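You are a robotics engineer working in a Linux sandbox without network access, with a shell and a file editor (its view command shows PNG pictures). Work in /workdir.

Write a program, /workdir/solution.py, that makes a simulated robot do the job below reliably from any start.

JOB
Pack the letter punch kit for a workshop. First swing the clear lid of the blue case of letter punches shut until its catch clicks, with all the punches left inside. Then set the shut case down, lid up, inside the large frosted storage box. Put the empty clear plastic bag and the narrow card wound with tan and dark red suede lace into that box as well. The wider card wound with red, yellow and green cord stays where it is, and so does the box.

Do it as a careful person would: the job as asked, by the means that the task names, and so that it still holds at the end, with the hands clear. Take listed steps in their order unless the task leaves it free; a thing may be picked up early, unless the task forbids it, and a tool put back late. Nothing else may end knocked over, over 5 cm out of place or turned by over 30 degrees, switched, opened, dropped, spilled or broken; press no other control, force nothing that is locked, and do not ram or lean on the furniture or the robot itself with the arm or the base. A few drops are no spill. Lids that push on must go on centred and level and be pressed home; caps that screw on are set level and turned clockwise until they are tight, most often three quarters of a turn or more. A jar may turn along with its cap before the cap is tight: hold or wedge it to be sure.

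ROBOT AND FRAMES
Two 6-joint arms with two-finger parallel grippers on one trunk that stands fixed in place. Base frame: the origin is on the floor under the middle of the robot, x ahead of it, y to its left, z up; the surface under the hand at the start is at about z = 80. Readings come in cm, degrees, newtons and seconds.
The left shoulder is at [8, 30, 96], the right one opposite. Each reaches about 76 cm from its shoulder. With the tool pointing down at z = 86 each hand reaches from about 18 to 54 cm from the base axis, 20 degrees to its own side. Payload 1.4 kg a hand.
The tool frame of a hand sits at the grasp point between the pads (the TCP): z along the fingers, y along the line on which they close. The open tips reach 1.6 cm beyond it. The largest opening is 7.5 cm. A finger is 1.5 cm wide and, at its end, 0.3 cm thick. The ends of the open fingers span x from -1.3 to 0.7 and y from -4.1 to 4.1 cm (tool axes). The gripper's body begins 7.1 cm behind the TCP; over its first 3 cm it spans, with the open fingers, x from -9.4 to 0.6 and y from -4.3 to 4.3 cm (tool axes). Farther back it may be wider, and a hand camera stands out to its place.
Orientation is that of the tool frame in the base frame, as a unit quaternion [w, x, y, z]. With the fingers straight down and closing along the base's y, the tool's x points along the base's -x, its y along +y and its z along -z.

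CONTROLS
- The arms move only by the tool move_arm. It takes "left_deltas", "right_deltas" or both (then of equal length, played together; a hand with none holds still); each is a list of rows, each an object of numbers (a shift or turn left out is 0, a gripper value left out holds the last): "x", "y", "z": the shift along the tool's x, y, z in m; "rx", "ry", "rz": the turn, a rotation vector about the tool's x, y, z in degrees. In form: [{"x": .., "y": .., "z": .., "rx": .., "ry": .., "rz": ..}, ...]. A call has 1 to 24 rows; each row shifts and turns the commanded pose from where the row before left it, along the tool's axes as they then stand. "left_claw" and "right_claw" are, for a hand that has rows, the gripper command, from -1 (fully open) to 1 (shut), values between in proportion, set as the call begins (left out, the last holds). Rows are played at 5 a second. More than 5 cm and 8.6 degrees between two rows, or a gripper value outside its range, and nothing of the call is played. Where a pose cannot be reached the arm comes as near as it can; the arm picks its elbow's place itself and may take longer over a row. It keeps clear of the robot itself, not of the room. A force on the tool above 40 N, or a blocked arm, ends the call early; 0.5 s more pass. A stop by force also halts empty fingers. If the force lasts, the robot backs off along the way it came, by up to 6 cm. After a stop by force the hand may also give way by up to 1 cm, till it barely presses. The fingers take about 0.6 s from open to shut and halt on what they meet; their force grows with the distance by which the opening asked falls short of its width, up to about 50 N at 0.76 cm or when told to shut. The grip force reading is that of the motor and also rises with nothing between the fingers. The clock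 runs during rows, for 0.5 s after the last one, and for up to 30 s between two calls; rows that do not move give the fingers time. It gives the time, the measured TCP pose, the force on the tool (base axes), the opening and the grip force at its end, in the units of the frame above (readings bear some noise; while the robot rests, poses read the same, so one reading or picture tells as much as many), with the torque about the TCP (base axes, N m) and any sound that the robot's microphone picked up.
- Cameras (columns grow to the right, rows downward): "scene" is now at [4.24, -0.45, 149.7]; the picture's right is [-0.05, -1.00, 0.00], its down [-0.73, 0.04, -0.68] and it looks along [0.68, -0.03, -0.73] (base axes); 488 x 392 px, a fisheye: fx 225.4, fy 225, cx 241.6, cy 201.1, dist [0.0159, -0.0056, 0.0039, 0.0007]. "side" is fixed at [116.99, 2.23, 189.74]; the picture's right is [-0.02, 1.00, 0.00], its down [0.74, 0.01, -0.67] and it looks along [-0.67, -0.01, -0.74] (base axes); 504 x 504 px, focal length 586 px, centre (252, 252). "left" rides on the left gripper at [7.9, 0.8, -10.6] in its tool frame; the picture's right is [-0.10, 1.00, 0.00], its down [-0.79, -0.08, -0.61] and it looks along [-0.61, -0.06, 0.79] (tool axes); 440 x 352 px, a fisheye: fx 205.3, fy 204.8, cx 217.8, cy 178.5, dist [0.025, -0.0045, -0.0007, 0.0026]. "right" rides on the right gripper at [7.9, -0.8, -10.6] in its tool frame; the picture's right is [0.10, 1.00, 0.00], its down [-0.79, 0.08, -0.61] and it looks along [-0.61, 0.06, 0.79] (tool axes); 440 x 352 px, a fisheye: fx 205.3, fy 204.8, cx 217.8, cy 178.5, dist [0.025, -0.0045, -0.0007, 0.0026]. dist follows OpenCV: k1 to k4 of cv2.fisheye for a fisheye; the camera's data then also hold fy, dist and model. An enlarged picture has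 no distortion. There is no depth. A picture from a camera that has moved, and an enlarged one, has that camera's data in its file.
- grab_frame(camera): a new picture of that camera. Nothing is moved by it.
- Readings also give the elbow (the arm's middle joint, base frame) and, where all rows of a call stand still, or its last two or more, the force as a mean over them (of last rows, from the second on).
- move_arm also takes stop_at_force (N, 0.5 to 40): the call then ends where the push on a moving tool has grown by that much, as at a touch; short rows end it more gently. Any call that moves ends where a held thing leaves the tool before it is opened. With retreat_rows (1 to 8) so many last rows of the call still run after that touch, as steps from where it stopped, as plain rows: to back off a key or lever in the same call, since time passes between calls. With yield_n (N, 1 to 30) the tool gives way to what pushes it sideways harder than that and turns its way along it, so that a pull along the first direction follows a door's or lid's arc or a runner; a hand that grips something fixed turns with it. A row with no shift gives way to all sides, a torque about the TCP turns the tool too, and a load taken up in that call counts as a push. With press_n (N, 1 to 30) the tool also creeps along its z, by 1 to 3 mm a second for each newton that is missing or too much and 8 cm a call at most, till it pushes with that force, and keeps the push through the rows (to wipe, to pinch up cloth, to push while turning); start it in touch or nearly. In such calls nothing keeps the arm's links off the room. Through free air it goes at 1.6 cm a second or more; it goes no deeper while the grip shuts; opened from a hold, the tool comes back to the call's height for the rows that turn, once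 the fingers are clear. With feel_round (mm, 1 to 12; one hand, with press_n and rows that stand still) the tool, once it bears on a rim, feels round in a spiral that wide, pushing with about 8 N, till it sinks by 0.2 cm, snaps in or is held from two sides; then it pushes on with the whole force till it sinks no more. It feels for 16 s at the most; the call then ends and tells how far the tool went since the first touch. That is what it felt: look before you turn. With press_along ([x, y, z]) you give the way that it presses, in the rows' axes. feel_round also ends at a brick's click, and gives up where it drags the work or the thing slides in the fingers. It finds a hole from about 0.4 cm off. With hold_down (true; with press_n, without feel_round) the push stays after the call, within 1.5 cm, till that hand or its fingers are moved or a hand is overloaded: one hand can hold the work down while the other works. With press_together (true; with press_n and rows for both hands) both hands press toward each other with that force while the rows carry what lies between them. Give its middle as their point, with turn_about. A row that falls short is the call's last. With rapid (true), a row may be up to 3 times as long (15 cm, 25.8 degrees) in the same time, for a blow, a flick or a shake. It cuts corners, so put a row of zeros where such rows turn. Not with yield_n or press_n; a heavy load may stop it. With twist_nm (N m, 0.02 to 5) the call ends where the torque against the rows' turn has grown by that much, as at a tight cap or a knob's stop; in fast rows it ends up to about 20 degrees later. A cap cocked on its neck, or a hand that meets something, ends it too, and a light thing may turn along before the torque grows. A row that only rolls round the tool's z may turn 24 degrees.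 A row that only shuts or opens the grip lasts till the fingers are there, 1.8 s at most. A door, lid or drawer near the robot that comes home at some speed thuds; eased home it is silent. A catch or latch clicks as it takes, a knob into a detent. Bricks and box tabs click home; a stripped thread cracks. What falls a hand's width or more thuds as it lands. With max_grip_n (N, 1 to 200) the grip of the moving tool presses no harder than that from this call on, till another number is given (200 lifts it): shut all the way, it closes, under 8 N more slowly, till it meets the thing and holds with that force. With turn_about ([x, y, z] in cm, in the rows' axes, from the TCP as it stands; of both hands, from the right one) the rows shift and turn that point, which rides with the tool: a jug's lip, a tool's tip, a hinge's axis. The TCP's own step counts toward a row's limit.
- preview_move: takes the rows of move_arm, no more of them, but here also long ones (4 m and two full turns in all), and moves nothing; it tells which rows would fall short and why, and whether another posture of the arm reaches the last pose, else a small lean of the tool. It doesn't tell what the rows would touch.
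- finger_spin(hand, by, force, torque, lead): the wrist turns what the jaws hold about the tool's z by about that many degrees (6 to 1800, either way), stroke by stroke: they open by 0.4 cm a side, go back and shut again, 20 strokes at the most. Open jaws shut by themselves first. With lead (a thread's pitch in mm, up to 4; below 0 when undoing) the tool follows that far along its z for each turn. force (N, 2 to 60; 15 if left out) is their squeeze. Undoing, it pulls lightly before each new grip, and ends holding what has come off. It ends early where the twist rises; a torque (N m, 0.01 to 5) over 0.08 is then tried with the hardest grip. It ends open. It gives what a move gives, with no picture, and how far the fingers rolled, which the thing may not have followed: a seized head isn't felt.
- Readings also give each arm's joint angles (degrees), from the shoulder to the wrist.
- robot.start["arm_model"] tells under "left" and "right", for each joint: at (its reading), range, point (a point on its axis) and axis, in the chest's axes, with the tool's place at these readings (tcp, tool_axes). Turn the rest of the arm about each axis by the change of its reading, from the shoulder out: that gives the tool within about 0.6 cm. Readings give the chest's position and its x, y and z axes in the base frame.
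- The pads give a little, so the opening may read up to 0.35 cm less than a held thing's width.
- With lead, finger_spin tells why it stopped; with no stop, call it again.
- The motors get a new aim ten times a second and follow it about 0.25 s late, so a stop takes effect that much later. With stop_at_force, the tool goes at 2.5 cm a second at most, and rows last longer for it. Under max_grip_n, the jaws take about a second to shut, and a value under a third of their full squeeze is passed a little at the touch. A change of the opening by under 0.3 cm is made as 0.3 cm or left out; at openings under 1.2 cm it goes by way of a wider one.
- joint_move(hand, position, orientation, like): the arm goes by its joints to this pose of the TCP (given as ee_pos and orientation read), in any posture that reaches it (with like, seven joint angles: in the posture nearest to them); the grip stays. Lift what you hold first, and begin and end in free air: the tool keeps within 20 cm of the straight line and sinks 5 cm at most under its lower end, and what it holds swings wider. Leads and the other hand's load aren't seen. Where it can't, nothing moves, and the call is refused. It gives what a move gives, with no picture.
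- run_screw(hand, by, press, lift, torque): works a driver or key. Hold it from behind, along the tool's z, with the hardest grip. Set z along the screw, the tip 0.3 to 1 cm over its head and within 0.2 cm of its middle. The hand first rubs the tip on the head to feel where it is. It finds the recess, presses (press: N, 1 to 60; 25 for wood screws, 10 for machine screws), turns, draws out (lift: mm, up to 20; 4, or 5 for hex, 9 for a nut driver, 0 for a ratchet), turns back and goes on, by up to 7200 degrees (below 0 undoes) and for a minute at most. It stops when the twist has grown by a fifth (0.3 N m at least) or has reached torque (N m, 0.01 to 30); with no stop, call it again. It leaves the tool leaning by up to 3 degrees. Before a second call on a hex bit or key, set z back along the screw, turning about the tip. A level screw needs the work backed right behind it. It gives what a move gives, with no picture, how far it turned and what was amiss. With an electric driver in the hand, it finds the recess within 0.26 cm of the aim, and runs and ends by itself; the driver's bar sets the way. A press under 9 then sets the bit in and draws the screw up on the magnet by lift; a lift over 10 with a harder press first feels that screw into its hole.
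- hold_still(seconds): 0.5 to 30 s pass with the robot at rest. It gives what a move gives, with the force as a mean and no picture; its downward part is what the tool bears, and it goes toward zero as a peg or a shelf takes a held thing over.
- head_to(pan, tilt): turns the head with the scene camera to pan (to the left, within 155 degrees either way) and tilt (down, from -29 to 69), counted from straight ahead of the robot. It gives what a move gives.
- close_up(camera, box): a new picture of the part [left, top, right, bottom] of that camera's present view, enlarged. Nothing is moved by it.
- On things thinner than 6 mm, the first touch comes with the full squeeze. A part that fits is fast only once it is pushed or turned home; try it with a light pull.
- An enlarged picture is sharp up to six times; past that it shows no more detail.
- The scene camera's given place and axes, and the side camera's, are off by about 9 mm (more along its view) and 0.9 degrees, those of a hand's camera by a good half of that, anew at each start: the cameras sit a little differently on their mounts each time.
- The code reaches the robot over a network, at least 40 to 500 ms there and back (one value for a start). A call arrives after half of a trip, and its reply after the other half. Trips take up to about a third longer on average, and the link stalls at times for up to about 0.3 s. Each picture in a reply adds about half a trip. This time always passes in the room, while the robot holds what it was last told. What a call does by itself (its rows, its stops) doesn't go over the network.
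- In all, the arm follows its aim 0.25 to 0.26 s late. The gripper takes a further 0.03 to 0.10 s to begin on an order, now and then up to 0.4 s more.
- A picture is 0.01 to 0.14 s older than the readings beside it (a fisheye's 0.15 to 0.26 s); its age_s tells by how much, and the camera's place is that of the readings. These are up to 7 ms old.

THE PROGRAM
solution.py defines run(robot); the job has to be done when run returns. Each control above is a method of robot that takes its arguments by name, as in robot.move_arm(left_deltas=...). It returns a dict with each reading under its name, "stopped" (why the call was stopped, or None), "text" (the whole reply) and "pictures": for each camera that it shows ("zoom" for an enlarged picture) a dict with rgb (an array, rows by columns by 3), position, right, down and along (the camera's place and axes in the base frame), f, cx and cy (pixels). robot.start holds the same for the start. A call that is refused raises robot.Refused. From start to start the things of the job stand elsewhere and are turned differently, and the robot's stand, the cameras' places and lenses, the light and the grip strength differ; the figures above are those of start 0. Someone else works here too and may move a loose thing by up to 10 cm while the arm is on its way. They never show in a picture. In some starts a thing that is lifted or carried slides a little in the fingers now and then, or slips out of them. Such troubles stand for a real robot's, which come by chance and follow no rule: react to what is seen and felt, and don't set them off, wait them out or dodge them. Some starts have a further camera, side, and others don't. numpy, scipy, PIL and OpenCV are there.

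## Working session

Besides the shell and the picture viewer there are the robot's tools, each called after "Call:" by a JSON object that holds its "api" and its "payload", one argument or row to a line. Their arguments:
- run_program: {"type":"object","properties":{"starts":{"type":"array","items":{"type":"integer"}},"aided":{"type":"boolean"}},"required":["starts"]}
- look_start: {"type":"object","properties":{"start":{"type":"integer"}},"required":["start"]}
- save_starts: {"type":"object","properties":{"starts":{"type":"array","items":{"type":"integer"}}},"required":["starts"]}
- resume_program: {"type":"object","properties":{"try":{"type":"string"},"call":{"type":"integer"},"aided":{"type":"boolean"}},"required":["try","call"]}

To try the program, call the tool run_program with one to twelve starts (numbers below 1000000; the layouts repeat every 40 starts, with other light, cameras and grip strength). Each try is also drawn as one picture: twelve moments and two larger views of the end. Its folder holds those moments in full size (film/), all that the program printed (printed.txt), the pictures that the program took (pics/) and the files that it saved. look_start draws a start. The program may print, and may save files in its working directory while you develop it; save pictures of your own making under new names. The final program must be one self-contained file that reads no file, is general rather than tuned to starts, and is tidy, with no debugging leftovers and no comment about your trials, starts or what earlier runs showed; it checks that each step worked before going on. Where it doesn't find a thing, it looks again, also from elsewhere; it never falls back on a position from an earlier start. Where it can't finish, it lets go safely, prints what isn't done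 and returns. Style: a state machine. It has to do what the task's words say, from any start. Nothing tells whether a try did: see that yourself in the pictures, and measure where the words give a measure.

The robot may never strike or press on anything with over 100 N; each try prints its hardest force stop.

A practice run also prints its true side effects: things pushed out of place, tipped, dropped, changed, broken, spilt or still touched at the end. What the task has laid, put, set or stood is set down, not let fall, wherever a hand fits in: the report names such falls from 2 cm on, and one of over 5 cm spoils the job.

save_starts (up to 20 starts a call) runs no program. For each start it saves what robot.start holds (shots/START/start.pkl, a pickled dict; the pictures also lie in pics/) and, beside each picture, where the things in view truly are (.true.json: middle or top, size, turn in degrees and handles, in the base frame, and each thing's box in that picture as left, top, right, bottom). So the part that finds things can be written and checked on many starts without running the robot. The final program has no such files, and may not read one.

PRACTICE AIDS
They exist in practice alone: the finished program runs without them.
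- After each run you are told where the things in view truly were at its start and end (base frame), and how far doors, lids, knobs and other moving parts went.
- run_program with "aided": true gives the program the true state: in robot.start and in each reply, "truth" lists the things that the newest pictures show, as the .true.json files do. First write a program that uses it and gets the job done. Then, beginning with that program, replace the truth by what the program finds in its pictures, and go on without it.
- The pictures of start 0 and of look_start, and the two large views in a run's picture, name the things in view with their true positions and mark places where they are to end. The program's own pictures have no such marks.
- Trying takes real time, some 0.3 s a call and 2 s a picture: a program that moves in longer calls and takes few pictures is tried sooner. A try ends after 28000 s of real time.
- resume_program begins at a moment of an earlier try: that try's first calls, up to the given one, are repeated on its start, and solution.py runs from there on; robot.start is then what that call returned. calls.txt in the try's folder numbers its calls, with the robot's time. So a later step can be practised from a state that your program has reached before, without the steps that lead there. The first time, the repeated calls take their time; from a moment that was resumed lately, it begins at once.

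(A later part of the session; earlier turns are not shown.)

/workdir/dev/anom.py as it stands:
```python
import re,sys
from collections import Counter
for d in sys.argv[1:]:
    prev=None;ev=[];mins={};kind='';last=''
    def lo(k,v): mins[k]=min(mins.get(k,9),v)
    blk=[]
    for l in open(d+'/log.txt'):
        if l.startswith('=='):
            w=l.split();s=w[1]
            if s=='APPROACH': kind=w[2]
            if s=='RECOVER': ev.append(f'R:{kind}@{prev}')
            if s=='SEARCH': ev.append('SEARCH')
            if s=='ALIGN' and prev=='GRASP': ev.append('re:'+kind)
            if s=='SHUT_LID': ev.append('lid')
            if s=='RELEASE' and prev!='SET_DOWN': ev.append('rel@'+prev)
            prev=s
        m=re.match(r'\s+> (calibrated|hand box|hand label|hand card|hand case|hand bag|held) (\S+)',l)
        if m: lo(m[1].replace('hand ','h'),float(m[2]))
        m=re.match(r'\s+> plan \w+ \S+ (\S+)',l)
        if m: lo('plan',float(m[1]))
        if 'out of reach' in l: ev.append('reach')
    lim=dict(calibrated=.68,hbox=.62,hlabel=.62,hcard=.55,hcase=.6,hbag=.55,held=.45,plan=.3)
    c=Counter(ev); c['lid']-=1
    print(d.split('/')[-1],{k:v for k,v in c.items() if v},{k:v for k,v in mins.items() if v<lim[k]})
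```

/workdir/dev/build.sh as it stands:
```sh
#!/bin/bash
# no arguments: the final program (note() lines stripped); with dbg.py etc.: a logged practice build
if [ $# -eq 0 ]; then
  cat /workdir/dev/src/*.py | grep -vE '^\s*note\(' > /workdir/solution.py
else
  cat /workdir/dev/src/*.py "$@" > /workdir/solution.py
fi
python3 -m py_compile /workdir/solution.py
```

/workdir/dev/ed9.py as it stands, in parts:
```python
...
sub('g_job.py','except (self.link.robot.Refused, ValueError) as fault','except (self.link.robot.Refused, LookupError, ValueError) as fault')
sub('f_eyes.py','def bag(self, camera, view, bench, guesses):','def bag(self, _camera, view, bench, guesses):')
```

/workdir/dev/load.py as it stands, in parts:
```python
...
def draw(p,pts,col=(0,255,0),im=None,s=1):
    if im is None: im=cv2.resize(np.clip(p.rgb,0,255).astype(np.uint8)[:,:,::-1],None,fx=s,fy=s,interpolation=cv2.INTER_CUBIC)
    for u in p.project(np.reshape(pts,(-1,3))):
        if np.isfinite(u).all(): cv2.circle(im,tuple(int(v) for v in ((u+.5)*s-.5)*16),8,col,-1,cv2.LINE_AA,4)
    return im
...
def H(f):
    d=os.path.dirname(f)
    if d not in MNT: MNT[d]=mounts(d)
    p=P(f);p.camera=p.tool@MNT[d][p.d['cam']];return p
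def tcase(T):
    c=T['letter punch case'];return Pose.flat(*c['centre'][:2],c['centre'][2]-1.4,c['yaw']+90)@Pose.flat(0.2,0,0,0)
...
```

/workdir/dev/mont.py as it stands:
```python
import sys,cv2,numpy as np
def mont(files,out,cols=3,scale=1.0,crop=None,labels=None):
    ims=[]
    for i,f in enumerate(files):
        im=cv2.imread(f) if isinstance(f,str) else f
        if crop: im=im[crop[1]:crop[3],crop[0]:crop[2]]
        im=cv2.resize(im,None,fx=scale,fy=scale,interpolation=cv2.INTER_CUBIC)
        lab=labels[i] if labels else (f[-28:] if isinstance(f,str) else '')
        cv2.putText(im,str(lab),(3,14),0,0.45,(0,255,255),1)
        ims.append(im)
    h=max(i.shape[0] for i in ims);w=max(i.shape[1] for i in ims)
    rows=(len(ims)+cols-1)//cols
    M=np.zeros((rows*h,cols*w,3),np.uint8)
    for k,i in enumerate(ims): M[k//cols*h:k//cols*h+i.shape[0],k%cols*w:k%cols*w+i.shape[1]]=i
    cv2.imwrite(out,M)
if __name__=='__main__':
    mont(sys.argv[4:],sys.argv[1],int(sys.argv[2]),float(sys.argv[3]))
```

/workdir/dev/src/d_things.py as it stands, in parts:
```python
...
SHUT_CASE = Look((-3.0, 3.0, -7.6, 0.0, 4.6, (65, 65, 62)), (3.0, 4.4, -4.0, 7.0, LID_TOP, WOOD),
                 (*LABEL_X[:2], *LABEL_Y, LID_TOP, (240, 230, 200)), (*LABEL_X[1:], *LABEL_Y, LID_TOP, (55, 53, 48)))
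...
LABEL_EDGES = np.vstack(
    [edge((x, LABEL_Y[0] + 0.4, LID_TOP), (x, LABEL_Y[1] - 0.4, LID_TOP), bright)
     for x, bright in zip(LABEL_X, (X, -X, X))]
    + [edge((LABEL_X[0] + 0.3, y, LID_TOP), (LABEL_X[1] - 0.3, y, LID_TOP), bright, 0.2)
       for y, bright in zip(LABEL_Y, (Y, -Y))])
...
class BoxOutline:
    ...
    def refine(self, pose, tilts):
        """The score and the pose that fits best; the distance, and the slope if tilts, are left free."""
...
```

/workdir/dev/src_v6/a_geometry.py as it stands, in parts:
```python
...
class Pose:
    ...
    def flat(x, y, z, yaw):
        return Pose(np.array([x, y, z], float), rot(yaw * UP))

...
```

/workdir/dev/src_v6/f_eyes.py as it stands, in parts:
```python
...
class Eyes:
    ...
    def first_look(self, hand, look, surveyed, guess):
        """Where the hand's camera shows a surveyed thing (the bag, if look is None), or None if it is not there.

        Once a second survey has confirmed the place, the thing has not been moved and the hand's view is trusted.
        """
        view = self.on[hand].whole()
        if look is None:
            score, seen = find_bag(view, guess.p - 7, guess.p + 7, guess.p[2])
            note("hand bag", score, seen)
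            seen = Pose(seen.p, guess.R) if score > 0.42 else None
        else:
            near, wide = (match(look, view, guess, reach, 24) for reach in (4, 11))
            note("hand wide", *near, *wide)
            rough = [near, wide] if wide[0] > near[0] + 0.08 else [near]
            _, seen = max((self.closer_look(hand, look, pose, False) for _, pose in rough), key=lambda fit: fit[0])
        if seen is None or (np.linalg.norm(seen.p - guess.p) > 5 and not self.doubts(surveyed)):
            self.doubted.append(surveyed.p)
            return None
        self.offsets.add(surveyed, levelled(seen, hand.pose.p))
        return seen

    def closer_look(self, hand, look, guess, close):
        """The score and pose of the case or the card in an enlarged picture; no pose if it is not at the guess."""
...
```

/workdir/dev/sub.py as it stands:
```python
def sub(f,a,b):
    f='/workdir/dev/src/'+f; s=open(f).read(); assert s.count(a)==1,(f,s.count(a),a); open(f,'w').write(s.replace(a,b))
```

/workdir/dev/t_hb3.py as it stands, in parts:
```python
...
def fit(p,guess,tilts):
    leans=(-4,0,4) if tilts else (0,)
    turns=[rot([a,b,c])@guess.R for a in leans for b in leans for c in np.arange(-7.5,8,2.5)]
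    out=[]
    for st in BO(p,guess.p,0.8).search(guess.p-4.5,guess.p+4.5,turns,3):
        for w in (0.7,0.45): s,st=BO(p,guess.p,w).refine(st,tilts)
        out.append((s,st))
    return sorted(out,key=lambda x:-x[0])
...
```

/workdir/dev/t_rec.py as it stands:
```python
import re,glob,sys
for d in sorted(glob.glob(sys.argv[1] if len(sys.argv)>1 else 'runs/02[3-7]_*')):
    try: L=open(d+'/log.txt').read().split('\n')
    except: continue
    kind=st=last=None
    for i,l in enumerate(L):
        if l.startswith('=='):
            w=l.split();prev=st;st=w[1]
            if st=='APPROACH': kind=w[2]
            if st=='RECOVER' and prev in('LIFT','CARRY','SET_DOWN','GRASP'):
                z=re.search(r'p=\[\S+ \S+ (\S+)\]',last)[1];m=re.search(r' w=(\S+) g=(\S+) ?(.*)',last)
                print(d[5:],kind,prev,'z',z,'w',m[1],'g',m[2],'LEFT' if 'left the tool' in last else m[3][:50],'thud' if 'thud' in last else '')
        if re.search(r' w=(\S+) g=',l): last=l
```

View /workdir/view/c.png

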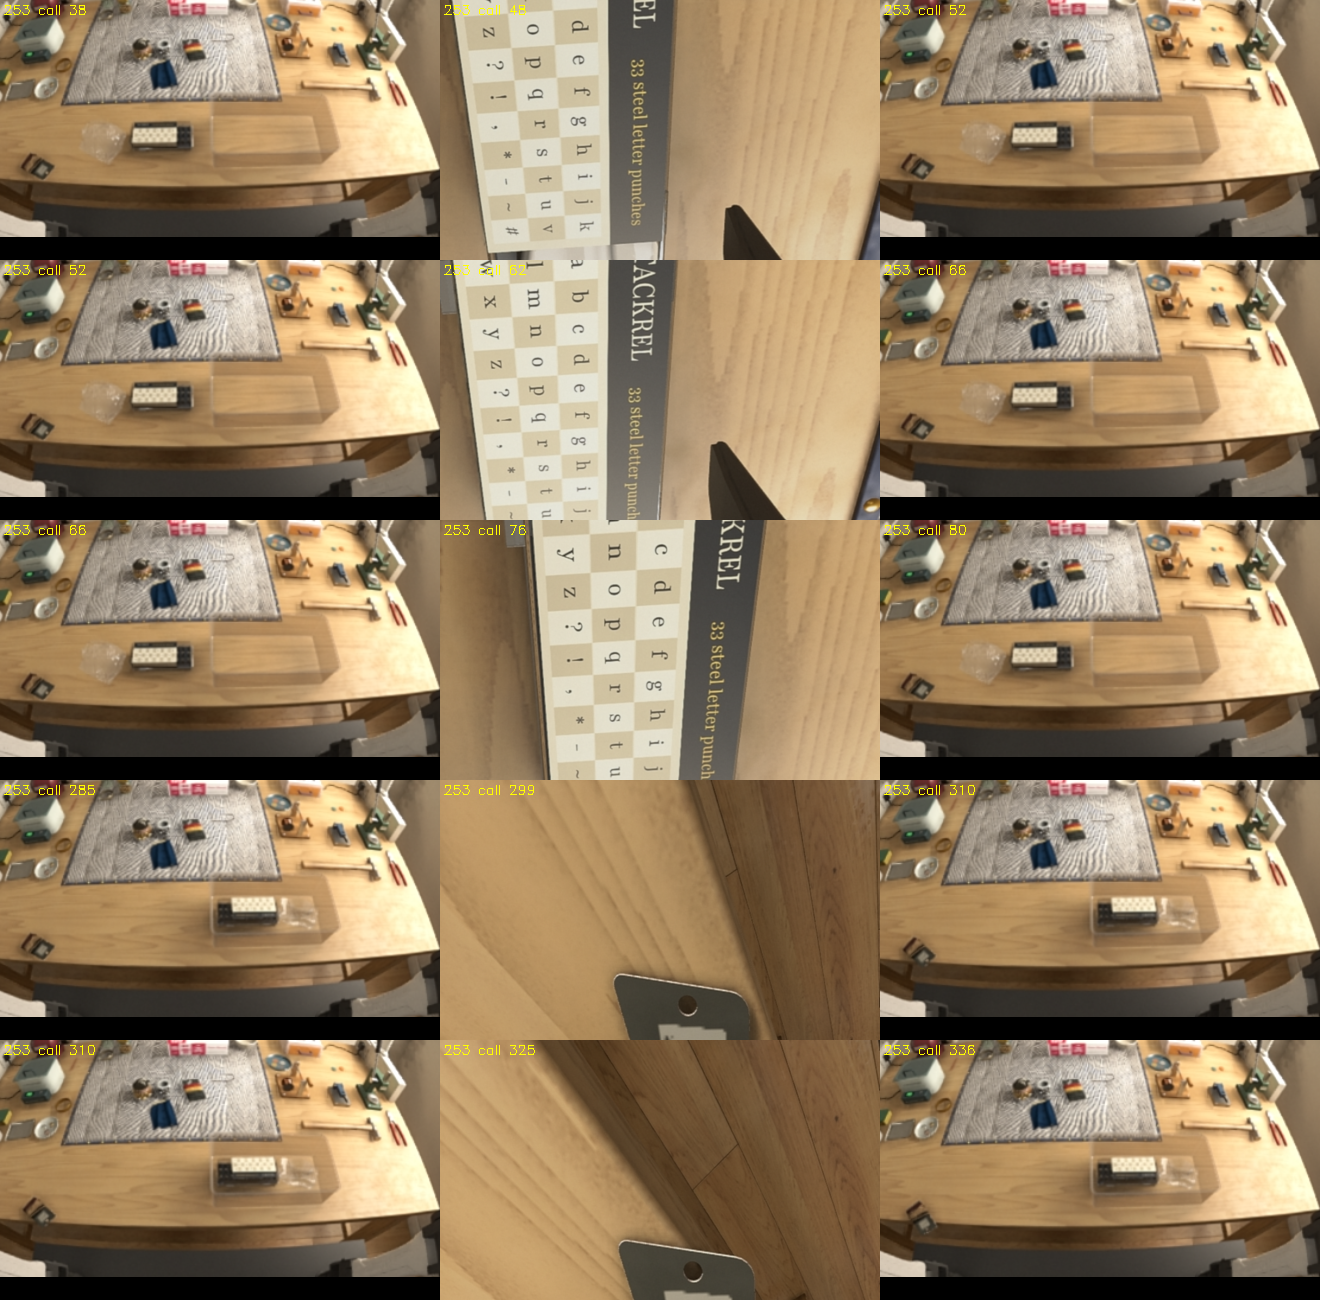

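View /workdir/view/d.png

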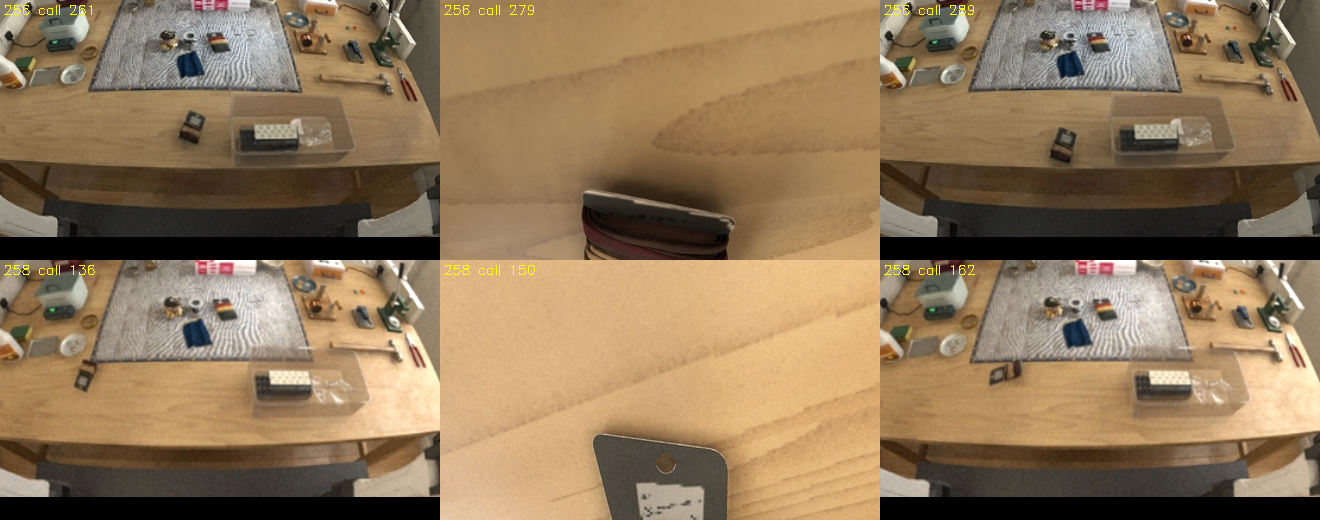

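View /workdir/view/e.png

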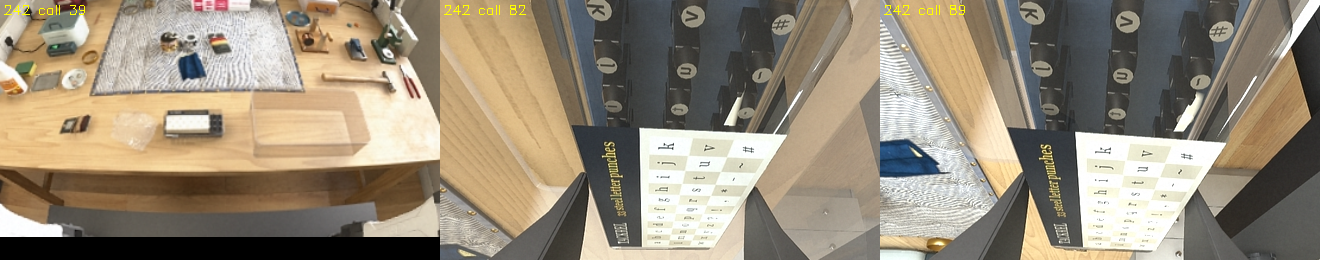

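```bash
cd /workdir/dev; ./build.sh dbg.py
```

```text
(no output)
```

Call:
{"api": "run_program", "payload": {
  "starts": [253,242,256,258],
  "aided": true
}}

```text
start 253: the program ran to its end; ended at 829 s after 409 calls; force stops 0; side effects: none; picture: runs/042_start253/film.png
truly, at the start (base frame, cm): punch case lid middle [44.1, 10.0, 85.7], turned to 105.0 degrees (shut 0.0, open 105.0); letter punch case middle [37.3, 10.0, 81.4], turned -90.0 degrees; frosted storage box top [37.5, -20.0, 80.3], turned -90.0 degrees; clear cord bag middle [37.5, 29.0, 81.2]; frosted storage box middle [37.5, -20.0, 85.2], turned -90.0 degrees; suede lace card middle [28.5, 49.0, 81.2], turned 155.0 degrees; letter punch middle [39.5, 17.5, 82.6], turned -90.0 degrees; letter punch middle [37.5, 17.5, 82.6], turned -90.0 degrees; letter punch middle [35.5, 17.5, 82.6], turned -90.0 degrees; letter punch middle [39.5, 16.0, 82.6], turned -90.0 degrees; letter punch middle [37.5, 16.0, 82.6], turned -90.0 degrees; letter punch middle [35.5, 16.0, 82.6], turned -90.0 degrees; letter punch middle [39.5, 14.5, 82.6], turned -90.0 degrees; letter punch middle [37.5, 14.5, 82.6], turned -90.0 degrees; letter punch middle [35.5, 14.5, 82.6], turned -90.0 degrees; letter punch middle [39.5, 13.0, 82.6], turned -90.0 degrees
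truly, at the end (base frame, cm): punch case lid middle [38.9, -13.6, 85.1], turned to -0.0 degrees (shut 0.0, open 105.0); letter punch case middle [39.0, -13.6, 81.8], turned 89.0 degrees; frosted storage box top [37.5, -20.0, 80.3], turned -90.0 degrees; clear cord bag middle [38.4, -29.6, 80.7]; frosted storage box middle [37.5, -20.0, 85.2], turned -90.0 degrees; suede lace card middle [37.7, -28.4, 81.8], turned 173.0 degrees
truly, parts that move: punch case lid turns from 0 (shut) to 105 (open) degrees: 105 at the start, -0 to 105 on the way, -0 at the end; coil winder crank turns from 0 (shut) to 360 (open) degrees: 0 at the start, 0 to 0 on the way, 0 at the end; copper wire reel turns from 0 (shut) to 360 (open) degrees: 0 at the start, 0 to 0 on the way, 0 at the end
The kit is packed.

start 242: the program ran to its end; ended at 624 s after 312 calls; force stops 0; side effects: none; picture: runs/042_start242/film.png
truly, at the start (base frame, cm): punch case lid middle [49.1, 5.0, 85.7], turned to 105.0 degrees (shut 0.0, open 105.0); letter punch case middle [42.3, 5.0, 81.4], turned -90.0 degrees; frosted storage box top [40.8, -27.8, 80.3], turned -91.0 degrees; clear cord bag middle [42.5, 24.0, 81.2]; frosted storage box middle [40.8, -27.8, 85.2], turned -91.0 degrees; suede lace card middle [44.3, 43.9, 81.2], turned -1.0 degrees; letter punch middle [40.5, 12.5, 82.6], turned -90.0 degrees; letter punch middle [42.5, 12.5, 82.6], turned -90.0 degrees; letter punch middle [44.5, 12.5, 82.6], turned -90.0 degrees; letter punch middle [40.5, 11.0, 82.6], turned -90.0 degrees; letter punch middle [42.5, 11.0, 82.6], turned -90.0 degrees; letter punch middle [44.5, 11.0, 82.6], turned -90.0 degrees; letter punch middle [40.5, 9.5, 82.6],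 turned -90.0 degrees; letter punch middle [42.5, 9.5, 82.6], turned -90.0 degrees; letter punch middle [44.5, 9.5, 82.6], turned -90.0 degrees; letter punch middle [40.5, 8.0, 82.6], turned -90.0 degrees
truly, at the end (base frame, cm): punch case lid middle [42.3, -34.3, 85.1], turned to -0.0 degrees (shut 0.0, open 105.0); letter punch case middle [42.4, -34.3, 81.8], turned 90.0 degrees; frosted storage box top [40.8, -27.8, 80.3], turned -91.0 degrees; clear cord bag middle [39.7, -18.4, 80.7]; frosted storage box middle [40.8, -27.8, 85.2], turned -91.0 degrees; suede lace card middle [39.7, -18.5, 81.8], turned 174.0 degrees; letter punch middle [40.3, -41.9, 83.0], turned 90.0 degrees; letter punch middle [40.3, -40.3, 83.0], turned 90.0 degrees; letter punch middle [40.3, -38.8, 83.0], turned 90.0 degrees; letter punch middle [40.2, -37.3, 83.0], turned 90.0 degrees; letter punch middle [42.3, -41.8, 83.0], turned 90.0 degrees; letter punch middle [42.3, -40.3, 83.0], turned 90.0 degrees; letter punch middle [42.3, -38.8, 83.0], turned 90.0 degrees; letter punch middle [44.3, -41.8, 83.0], turned 90.0 degrees
truly, parts that move: punch case lid turns from 0 (shut) to 105 (open) degrees: 105 at the start, -0 to 105 on the way, -0 at the end; coil winder crank turns from 0 (shut) to 360 (open) degrees: 0 at the start, 0 to 0 on the way, 0 at the end; copper wire reel turns from 0 (shut) to 360 (open) degrees: 0 at the start, 0 to 0 on the way, 0 at the end; ultrasonic cleaner start key slides from 0 (shut) to 2 (open) mm: -0 at the start, -0 to -0 on the way, -0 at the end
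The kit is packed.

start 256: the program ran to its end; ended at 708 s after 307 calls; force stops 0; side effects: none; picture: runs/042_start256/film.png
truly, at the start (base frame, cm): punch case lid middle [49.1, 5.0, 85.7], turned to 105.0 degrees (shut 0.0, open 105.0); letter punch case middle [42.3, 5.0, 81.4], turned -90.0 degrees; frosted storage box top [38.0, -22.7, 80.3], turned 92.0 degrees; clear cord bag middle [42.5, 24.0, 81.2]; frosted storage box middle [38.0, -22.7, 85.2], turned 92.0 degrees; suede lace card middle [50.4, 46.6, 81.2], turned -74.0 degrees; letter punch middle [40.5, 12.5, 82.6], turned -90.0 degrees; letter punch middle [42.5, 12.5, 82.6], turned -90.0 degrees; letter punch middle [44.5, 12.5, 82.6], turned -90.0 degrees; letter punch middle [40.5, 11.0, 82.6], turned -90.0 degrees; letter punch middle [42.5, 11.0, 82.6], turned -90.0 degrees; letter punch middle [44.5, 11.0, 82.6], turned -90.0 degrees; letter punch middle [40.5, 9.5, 82.6], turned -90.0 degrees; letter punch middle [42.5, 9.5, 82.6], turned -90.0 degrees; letter punch middle [44.5, 9.5, 82.6], turned -90.0 degrees; letter punch middle [40.5, 8.0, 82.6], turned -90.0 degrees
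truly, at the end (base frame, cm): punch case lid middle [36.3, -17.0, 85.1], turned to -0.0 degrees (shut 0.0, open 105.0); letter punch case middle [36.5, -16.9, 81.8], turned 92.0 degrees; frosted storage box top [38.0, -22.7, 80.3], turned 91.0 degrees; clear cord bag middle [40.6, -32.4, 80.8]; frosted storage box middle [38.0, -22.7, 85.2], turned 91.0 degrees; suede lace card middle [40.0, -31.8, 81.8], turned 179.0 degrees; letter punch middle [34.5, -24.5, 83.0], turned 92.0 degrees
truly, parts that move: punch case lid turns from 0 (shut) to 105 (open) degrees: 105 at the start, -0 to 105 on the way, -0 at the end; coil winder crank turns from 0 (shut) to 360 (open) degrees: 0 at the start, 0 to 0 on the way, 0 at the end; spray bottle trigger turns from 0 (shut) to 20 (open) degrees: -0 at the start, -0 to -0 on the way, -0 at the end; ultrasonic cleaner lid turns from 0 (shut) to 98 (open) degrees: -0 at the start, -0 to -0 on the way, -0 at the end
The kit is packed.

start 258: the program ran to its end; ended at 561 s after 249 calls; force stops 0; side effects: none; picture: runs/042_start258/film.png
truly, at the start (base frame, cm): punch case lid middle [44.1, 0.0, 85.7], turned to 105.0 degrees (shut 0.0, open 105.0); letter punch case middle [37.3, 0.0, 81.4], turned -90.0 degrees; frosted storage box top [39.9, -30.1, 80.3], turned -90.0 degrees; clear cord bag middle [37.5, 19.0, 81.2]; frosted storage box middle [39.9, -30.1, 85.2], turned -90.0 degrees; suede lace card middle [46.3, 36.8, 81.2], turned 76.0 degrees; letter punch middle [39.5, -7.5, 82.6], turned -90.0 degrees; letter punch middle [37.5, -7.5, 82.6], turned -90.0 degrees; letter punch middle [39.5, 7.5, 82.6], turned -90.0 degrees; letter punch middle [37.5, 7.5, 82.6], turned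 -90.0 degrees; letter punch middle [35.5, -7.5, 82.6], turned -90.0 degrees; letter punch middle [35.5, 7.5, 82.6], turned -90.0 degrees; letter punch middle [39.5, -6.0, 82.6], turned -90.0 degrees; letter punch middle [37.5, -6.0, 82.6], turned -90.0 degrees; letter punch middle [39.5, 6.0, 82.6], turned -90.0 degrees; letter punch middle [37.5, 6.0, 82.6], turned -90.0 degrees
truly, at the end (base frame, cm): punch case lid middle [40.2, -23.5, 85.1], turned to -0.0 degrees (shut 0.0, open 105.0); letter punch case middle [40.4, -23.5, 81.8], turned 89.0 degrees; frosted storage box top [39.9, -30.1, 80.3], turned -90.0 degrees; clear cord bag middle [39.3, -39.2, 80.8]; frosted storage box middle [39.9, -30.1, 85.2], turned -90.0 degrees; suede lace card middle [40.1, -39.1, 82.0], turned 174.0 degrees; letter punch middle [38.1, -31.0, 83.0], turned 89.0 degrees
truly, parts that move: punch case lid turns from 0 (shut) to 105 (open) degrees: 105 at the start, -0 to 105 on the way, -0 at the end; spray bottle trigger turns from 0 (shut) to 20 (open) degrees: -0 at the start, -0 to -0 on the way, -0 at the end; ultrasonic cleaner start key slides from 0 (shut) to 2 (open) mm: -0 at the start, -0 to -0 on the way, -0 at the end
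The kit is packed.
```

```bash
cd /workdir; python3 dev/anom.py runs/042_* | cut -c1-220; python3 dev/t_rec.py 'runs/042_*' | cut -c1-200; for s in 253 242; do echo "---- $s"; grep -E -B9 "== RECOVER" runs/042_start$s/log.txt | cut -c1-260 | sed -E 's/ F=\[[^]]*\]//' | head -70; done; grep -E "calibrated" runs/042_start253/log.txt
```

```text
042_start242 {'re:case': 1, 'R:card@LIFT': 1} {}
042_start253 {'R:case@APPROACH': 3, 'reach': 1} {'hcase': 0.57, 'hlabel': 0.28}
042_start256 {} {}
042_start258 {'R:card@LIFT': 2} {}
042_start242 card LIFT z 91.08 w 4.33 g 0.0 LEFT 
042_start258 card LIFT z 93.58 w 3.73 g 0.1 LEFT 
042_start258 card LIFT z 97.55 w 0.0 g 25.2   
---- 253
== APPROACH case left src [38.8 11.8 80. ] 1 tgt [40.  9. 80.] 105 table tilt 15
[43] t=97.2 left rows=15 p=[29.94, 31.41, 98.98] lag=[0.03 0.27 0.06] [-0.  -0.1 -0.1] w=7.48 g=0.0  
[44] t=101.0 left rows=15 p=[36.48, 12.56, 96.37] lag=[-0.46  0.32  0.37] [ 0.1 -0.2  0.6] w=7.48 g=0.0  
[46] pic left 
   > hand wide 0.60 <41.29 3.98 80.00 y36.4> 0.56 <43.22 -0.72 80.00 y23.3>
[47] pic left [161, 72, 325, 233]
   > hand case 0.57 <41.31 4.07 80.00 y36.1>
[48] pic left [185, 105, 303, 213]
   > hand label 0.29 <40.82 4.08 80.33 y37.8 t[2.8 5.1]>
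== RECOVER
--
== APPROACH case left src [38.8 11.8 80. ] 1 tgt [40.  9. 80.] 105 table tilt 15
[57] t=127.5 left rows=15 p=[29.67, 31.66, 98.88] lag=[-0.17  0.46 -0.19] [-0.2  0.2 -0.2] w=7.48 g=0.1  
[58] t=131.3 left rows=15 p=[36.18, 15.37, 96.05] lag=[-0.32  0.66  0.05] [-0.2  0.1  0.6] w=7.48 g=0.1  
[60] pic left 
   > hand wide 0.61 <41.28 6.36 80.00 y36.5> 0.57 <43.10 2.69 80.00 y28.5>
[61] pic left [164, 75, 327, 235]
   > hand case 0.58 <41.34 6.35 80.00 y36.2>
[62] pic left [188, 111, 305, 216]
   > hand label 0.32 <41.32 7.84 81.89 y37.9 t[-2.2 -3.2]>
== RECOVER
--
== APPROACH case left src [38.8 11.8 80. ] 1 tgt [40.  9. 80.] 105 table tilt 0
[71] t=157.6 left rows=15 p=[30.06, 31.08, 98.76] lag=[ 0.08 -0.05 -0.25] [-0.3  0.2 -0. ] w=7.48 g=0.1  
[72] t=161.3 left rows=15 p=[34.47, 11.82, 95.9] lag=[-0.12  0.42 -0.1 ] [-0.2  0.2  0.7] w=7.48 g=0.1  
[74] pic left 
   > hand wide 0.63 <38.57 6.32 80.00 y13.1> 0.63 <38.58 6.27 80.00 y13.1>
[75] pic left [168, 51, 304, 224]
   > hand case 0.59 <38.62 6.32 80.00 y12.9>
[76] pic left [193, 80, 291, 199]
   > hand label 0.28 <39.29 7.76 81.50 y11.2 t[  1.9 -11. ]>
== RECOVER
---- 242
== GRASP
[256] t=507.8 right rows=4 p=[37.67, 2.82, 84.98] lag=[ 0.69 -0.51  0.87] [ 0.8 -0.2 -0.5] w=7.47 g=0.0  
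[257] t=509.4 right rows=4 p=[37.57, 2.92, 83.89] lag=[ 0.7  -0.49  0.88] [ 0.9 -0.3 -0.5] w=7.47 g=0.1  
[258] t=511.0 right rows=4 p=[37.49, 2.99, 82.81] lag=[ 0.67 -0.45  0.9 ] [ 0.9 -0.3 -0.5] w=7.47 g=0.0  
[259] t=512.5 right rows=4 p=[37.52, 3.05, 82.22] lag=[ 0.72 -0.39  0.87] [ 0.9 -0.3 -0.5] w=7.47 g=0.3  
[260] t=515.4 right rows=6 p=[37.49, 2.9, 82.17] lag=[ 0.69 -0.54  0.82] [ 0.5 -0.4 -0.4] w=5.97 g=13.5  
   > grasped [ 0.09 -1.95  1.82]
== LIFT
[261] t=517.9 right rows=15 p=[37.27, 2.6, 91.08] lag=[0. 0. 0.] [0. 0. 0.] w=4.33 g=0.0 stopped in row 8 (right hand): the held thing left the tool; the commanded pose is now the measured one ['stopped in row 8 (right hand): the held thin
== RECOVER
   > calibrated 0.79 <0.03 -0.39 -0.06 y-0.1 t[-0.4  0.2]>
   > calibrated 0.93 <-0.38 -0.01 -0.26 y0.1 t[-0.1  0.3]>
```

```bash
cd /workdir; sed -n 1,110p runs/042_start253/log.txt | grep -E "^==|>|pic" | cut -c1-200 | sed -n 1,75p; cd dev; cat > t_253.py <<'EOF'
from load import *
ims=[]
for n in (46,60,74,88):
    f=glob.glob(f'../runs/042_start253/p0{n}_left*.pkl')
    if not f: continue
    p=H(f[0]);c=tcase(p.T) if 'letter punch case' in p.T else Pose.flat(37.5,10,80,0)
    ims.append(draw(p,c(LABEL_EDGES[:,0]),s=1.5))
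    print(n,p.camera.p.round(1),p.camera.R[:,2].round(2),SHUT_CASE.refine(p,c)[0],SHUT_CASE.refine(p,c)[1].p.round(1))
cv2.imwrite('view/a.png',np.vstack([np.hstack(ims[:2]),np.hstack((ims[2:]+ims)[:2])]))
EOF
python3 t_253.py
```

```text
== PREPARE
[5] pic left  TRUTH LID [[44.1, 10.0, 85.7], 105.0] CASE [[37.3, 10.0, 81.4], -90.0, 0] BAG [[37.5, 29.0, 81.2], 84.6] BOX [[37.5, -20.0, 85.2], -90.0, 0] CARD [[28.5, 49.0, 81.2], 155.0, 0]
[6] pic left [126, 145, 312, 227]
   > calibrated 0.79 <0.03 -0.39 -0.06 y-0.1 t[-0.4  0.2]>
[11] pic right 
[12] pic right [122, 144, 310, 227]
   > calibrated 0.93 <-0.38 -0.01 -0.26 y0.1 t[-0.1  0.3]>
== SURVEY
[14] pic scene 
[15] pic scene [238, 161, 365, 239]
   > box 0.95 <38.42 -18.23 81.17 y0.5>
[16] pic scene [163, 165, 238, 237]
   > case 0.78 <39.03 12.01 80.00 y0.4> 0.43 <39.84 11.06 80.00 y-163.5> 0.33
[17] pic scene [73, 203, 129, 260]
   > card 0.62 <28.87 51.19 80.00 y161.8>
   > bag 0.77 <38.64 30.63 80.00 y0.0>
== DECIDE
== SHUT_LID
[22] pic left 
   > hand wide 0.74 <37.12 10.45 80.00 y-4.1> 0.74 <37.12 10.45 80.00 y-4.1>
[23] pic left [86, 31, 296, 186]
   > hand case 0.72 <37.20 10.46 80.00 y-4.5>
== SURVEY
[38] pic scene  TRUTH LID [[37.5, 10.0, 84.7], -0.0]
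[39] pic scene [239, 162, 365, 240]
   > box 0.96 <38.40 -18.23 81.19 y0.6>
[40] pic scene [164, 166, 239, 238]
   > case 0.36 <36.24 10.24 80.00 y26.4> 0.89 <38.79 11.80 80.00 y0.5> 0.81
[41] pic scene [73, 203, 129, 260]
   > card 0.62 <28.87 51.19 80.00 y161.8>
   > bag 0.74 <38.62 30.47 80.00 y0.0>
== DECIDE
== PLAN
   > plan case 0.59 0.76
== APPROACH case left src [38.8 11.8 80. ] 1 tgt [40.  9. 80.] 105 table tilt 15
[46] pic left 
   > hand wide 0.60 <41.29 3.98 80.00 y36.4> 0.56 <43.22 -0.72 80.00 y23.3>
[47] pic left [161, 72, 325, 233]
   > hand case 0.57 <41.31 4.07 80.00 y36.1>
[48] pic left [185, 105, 303, 213]
   > hand label 0.29 <40.82 4.08 80.33 y37.8 t[2.8 5.1]>
== RECOVER
== SURVEY
[52] pic scene 
[53] pic scene [239, 162, 365, 240]
   > box 0.95 <38.40 -18.23 81.18 y0.6>
[54] pic scene [164, 166, 239, 238]
   > case 0.36 <36.27 10.13 80.00 y26.8> 0.89 <38.79 11.80 80.00 y0.5> 0.82
[55] pic scene [73, 203, 129, 260]
   > card 0.62 <28.86 51.19 80.00 y161.8>
   > bag 0.73 <38.61 30.50 80.00 y0.0>
== DECIDE
== PLAN
   > plan case 0.59 0.76
== APPROACH case left src [38.8 11.8 80. ] 1 tgt [40.  9. 80.] 105 table tilt 15
[60] pic left 
   > hand wide 0.61 <41.28 6.36 80.00 y36.5> 0.57 <43.10 2.69 80.00 y28.5>
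[61] pic left [164, 75, 327, 235]
   > hand case 0.58 <41.34 6.35 80.00 y36.2>
[62] pic left [188, 111, 305, 216]
   > hand label 0.32 <41.32 7.84 81.89 y37.9 t[-2.2 -3.2]>
== RECOVER
== SURVEY
[66] pic scene 
[67] pic scene [239, 162, 365, 240]
   > box 0.95 <38.38 -18.22 81.21 y0.6>
[68] pic scene [164, 166, 239, 238]
   > case 0.36 <36.23 10.28 80.00 y26.1> 0.89 <38.79 11.81 80.00 y0.6> 0.82
[69] pic scene [73, 203, 129, 260]
   > card 0.62 <28.87 51.19 80.00 y161.8>
   > bag 0.74 <38.57 30.48 80.00 y0.0>
== DECIDE
== PLAN
   > plan case 0.58 0.78
== APPROACH case left src [38.8 11.8 80. ] 1 tgt [40.  9. 80.] 105 table tilt 0
46 [ 37.6  20.6 107. ] [-0.05 -0.61 -0.79] 0.6260146420489063 [37.2 10.8 80. ]
60 [ 37.3  23.5 106.6] [-0.06 -0.62 -0.79] 0.5604043011979101 [37.2 10.8 80. ]
74 [ 35.6  19.9 106.4] [-0.05 -0.62 -0.79] 0.6343910627469299 [37.4 10.9 80. ]
88 [ 39.3  18.6 106.5] [-0.05 -0.62 -0.78] 0.6818629519571698 [37.4 10.9 80. ]
```

View /workdir/dev/view/a.png

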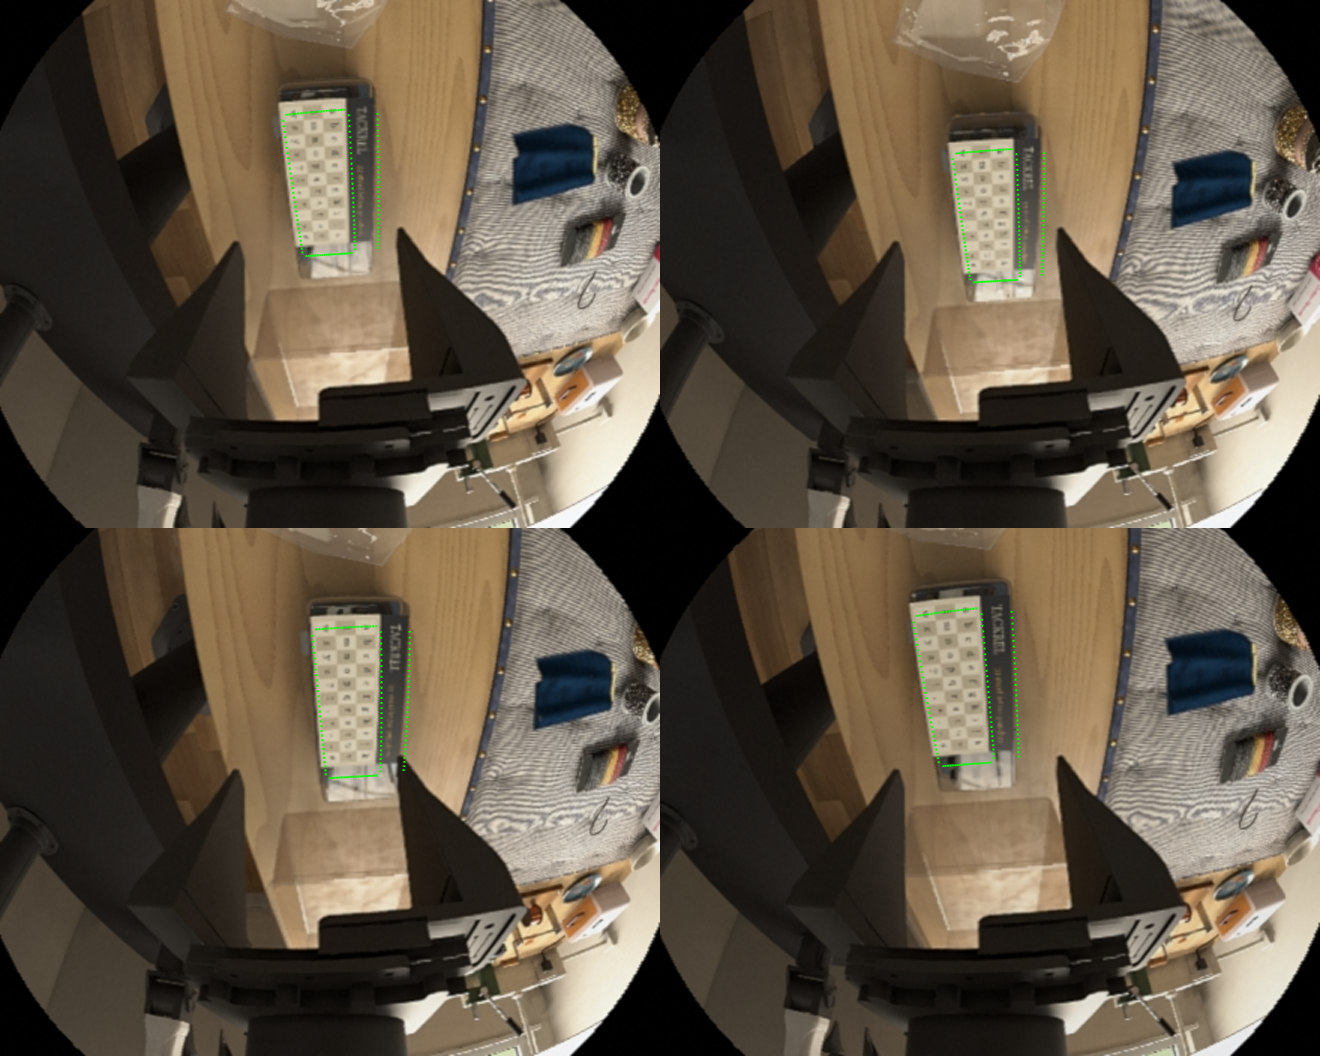

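```bash
cd /workdir/dev; python3 - <<'EOF'
from sub import sub
sub('f_eyes.py','''            _, seen = max((self.closer_look(hand, look, pose, False) for _, pose in rough), key=lambda fit: fit[0])
''','''            _, seen = max((self.closer_look(hand, look, pose, False) for _, pose in rough), key=lambda fit: fit[0])
            if seen is None and look is SHUT_CASE:  # glare on the clear lid may mislead the pattern, but not the label
                _, seen = self.closer_look(hand, look, look.refine(view, guess)[1], True)
''')
EOF
cat > ../solution.py <<'EOF'
def run(robot):
    r=robot.start
    print('\n'.join(l for l in r['text'].split('\n') if l.startswith(('right_ee','right_ori','right_width','right_finger','right_ft','stop','heard')) or 'reach' in l)[:900])
    t=robot.grab_frame(camera='scene')
    for x in t.get('truth') or []:
        if x['name'] in('letter punch case','frosted storage box') and 'centre' in x and 'top' not in x: print(x['name'],x['centre'],x.get('yaw'),x.get('tilt'))
EOF
```

```text
(no output)
```

Call:
{"api": "resume_program", "payload": {
  "try": "040_start242",
  "call": 85,
  "aided": true
}}

```text
start 242: the program ran to its end; ended at 167 s after 1 calls; force stops 0; side effects: punch case lid is still touched; picture: runs/043_start242/film.png
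truly, at the start (base frame, cm): punch case lid middle [49.1, 5.0, 85.7], turned to 105.0 degrees (shut 0.0, open 105.0); letter punch case middle [42.3, 5.0, 81.4], turned -90.0 degrees; frosted storage box top [40.8, -27.8, 80.3], turned -91.0 degrees; clear cord bag middle [42.5, 24.0, 81.2]; frosted storage box middle [40.8, -27.8, 85.2], turned -91.0 degrees; suede lace card middle [44.3, 43.9, 81.2], turned -1.0 degrees; letter punch middle [40.5, 12.5, 82.6], turned -90.0 degrees; letter punch middle [42.5, 12.5, 82.6], turned -90.0 degrees; letter punch middle [44.5, 12.5, 82.6], turned -90.0 degrees; letter punch middle [40.5, 11.0, 82.6], turned -90.0 degrees; letter punch middle [42.5, 11.0, 82.6], turned -90.0 degrees; letter punch middle [44.5, 11.0, 82.6], turned -90.0 degrees; letter punch middle [40.5, 9.5, 82.6], turned -90.0 degrees; letter punch middle [42.5, 9.5, 82.6], turned -90.0 degrees; letter punch middle [44.5, 9.5, 82.6], turned -90.0 degrees; letter punch middle [40.5, 8.0, 82.6], turned -90.0 degrees
truly, at the end (base frame, cm): punch case lid middle [39.4, -22.4, 85.1], turned to -0.0 degrees (shut 0.0, open 105.0); letter punch case middle [39.3, -22.5, 81.8], turned -93.0 degrees; frosted storage box top [40.8, -27.7, 80.3], turned -91.0 degrees; clear cord bag middle [42.5, 24.0, 81.2]; frosted storage box middle [40.8, -27.7, 85.2], turned -91.0 degrees; suede lace card middle [44.3, 43.9, 81.2], turned -1.0 degrees; letter punch middle [39.5, -22.5, 83.0], turned -93.0 degrees; letter punch middle [39.6, -21.0, 83.0], turned -93.0 degrees; letter punch middle [39.5, -24.0, 83.0], turned -93.0 degrees; letter punch middle [41.5, -22.6, 83.0], turned -93.0 degrees; letter punch middle [37.5, -22.4, 83.0], turned -93.0 degrees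; letter punch middle [41.5, -21.1, 83.0], turned -93.0 degrees; letter punch middle [37.6, -20.9, 83.0], turned -93.0 degrees; letter punch middle [41.4, -24.1, 83.0], turned -93.0 degrees; letter punch middle [37.4, -23.9, 83.0], turned -93.0 degrees; letter punch middle [39.6, -19.5, 83.0], turned -93.0 degrees
truly, parts that move: punch case lid turns from 0 (shut) to 105 (open) degrees: 105 at the start, -0 to 105 on the way, -0 at the end; coil winder crank turns from 0 (shut) to 360 (open) degrees: 0 at the start, 0 to 0 on the way, 0 at the end; copper wire reel turns from 0 (shut) to 360 (open) degrees: 0 at the start, 0 to 0 on the way, 0 at the end
right_ee_pos: [39.93, -21.77, 86.13]
right_orientation: [-0.154, 0.703, -0.676, -0.156]
right_ft_force: [-1.3, -7.5, 27.0]
right_width: 7.1
right_finger_force: 48.9
letter punch case [39.3, -22.5, 81.8] -93.0 0
frosted storage box [40.8, -27.7, 85.2] -91.0 0
```

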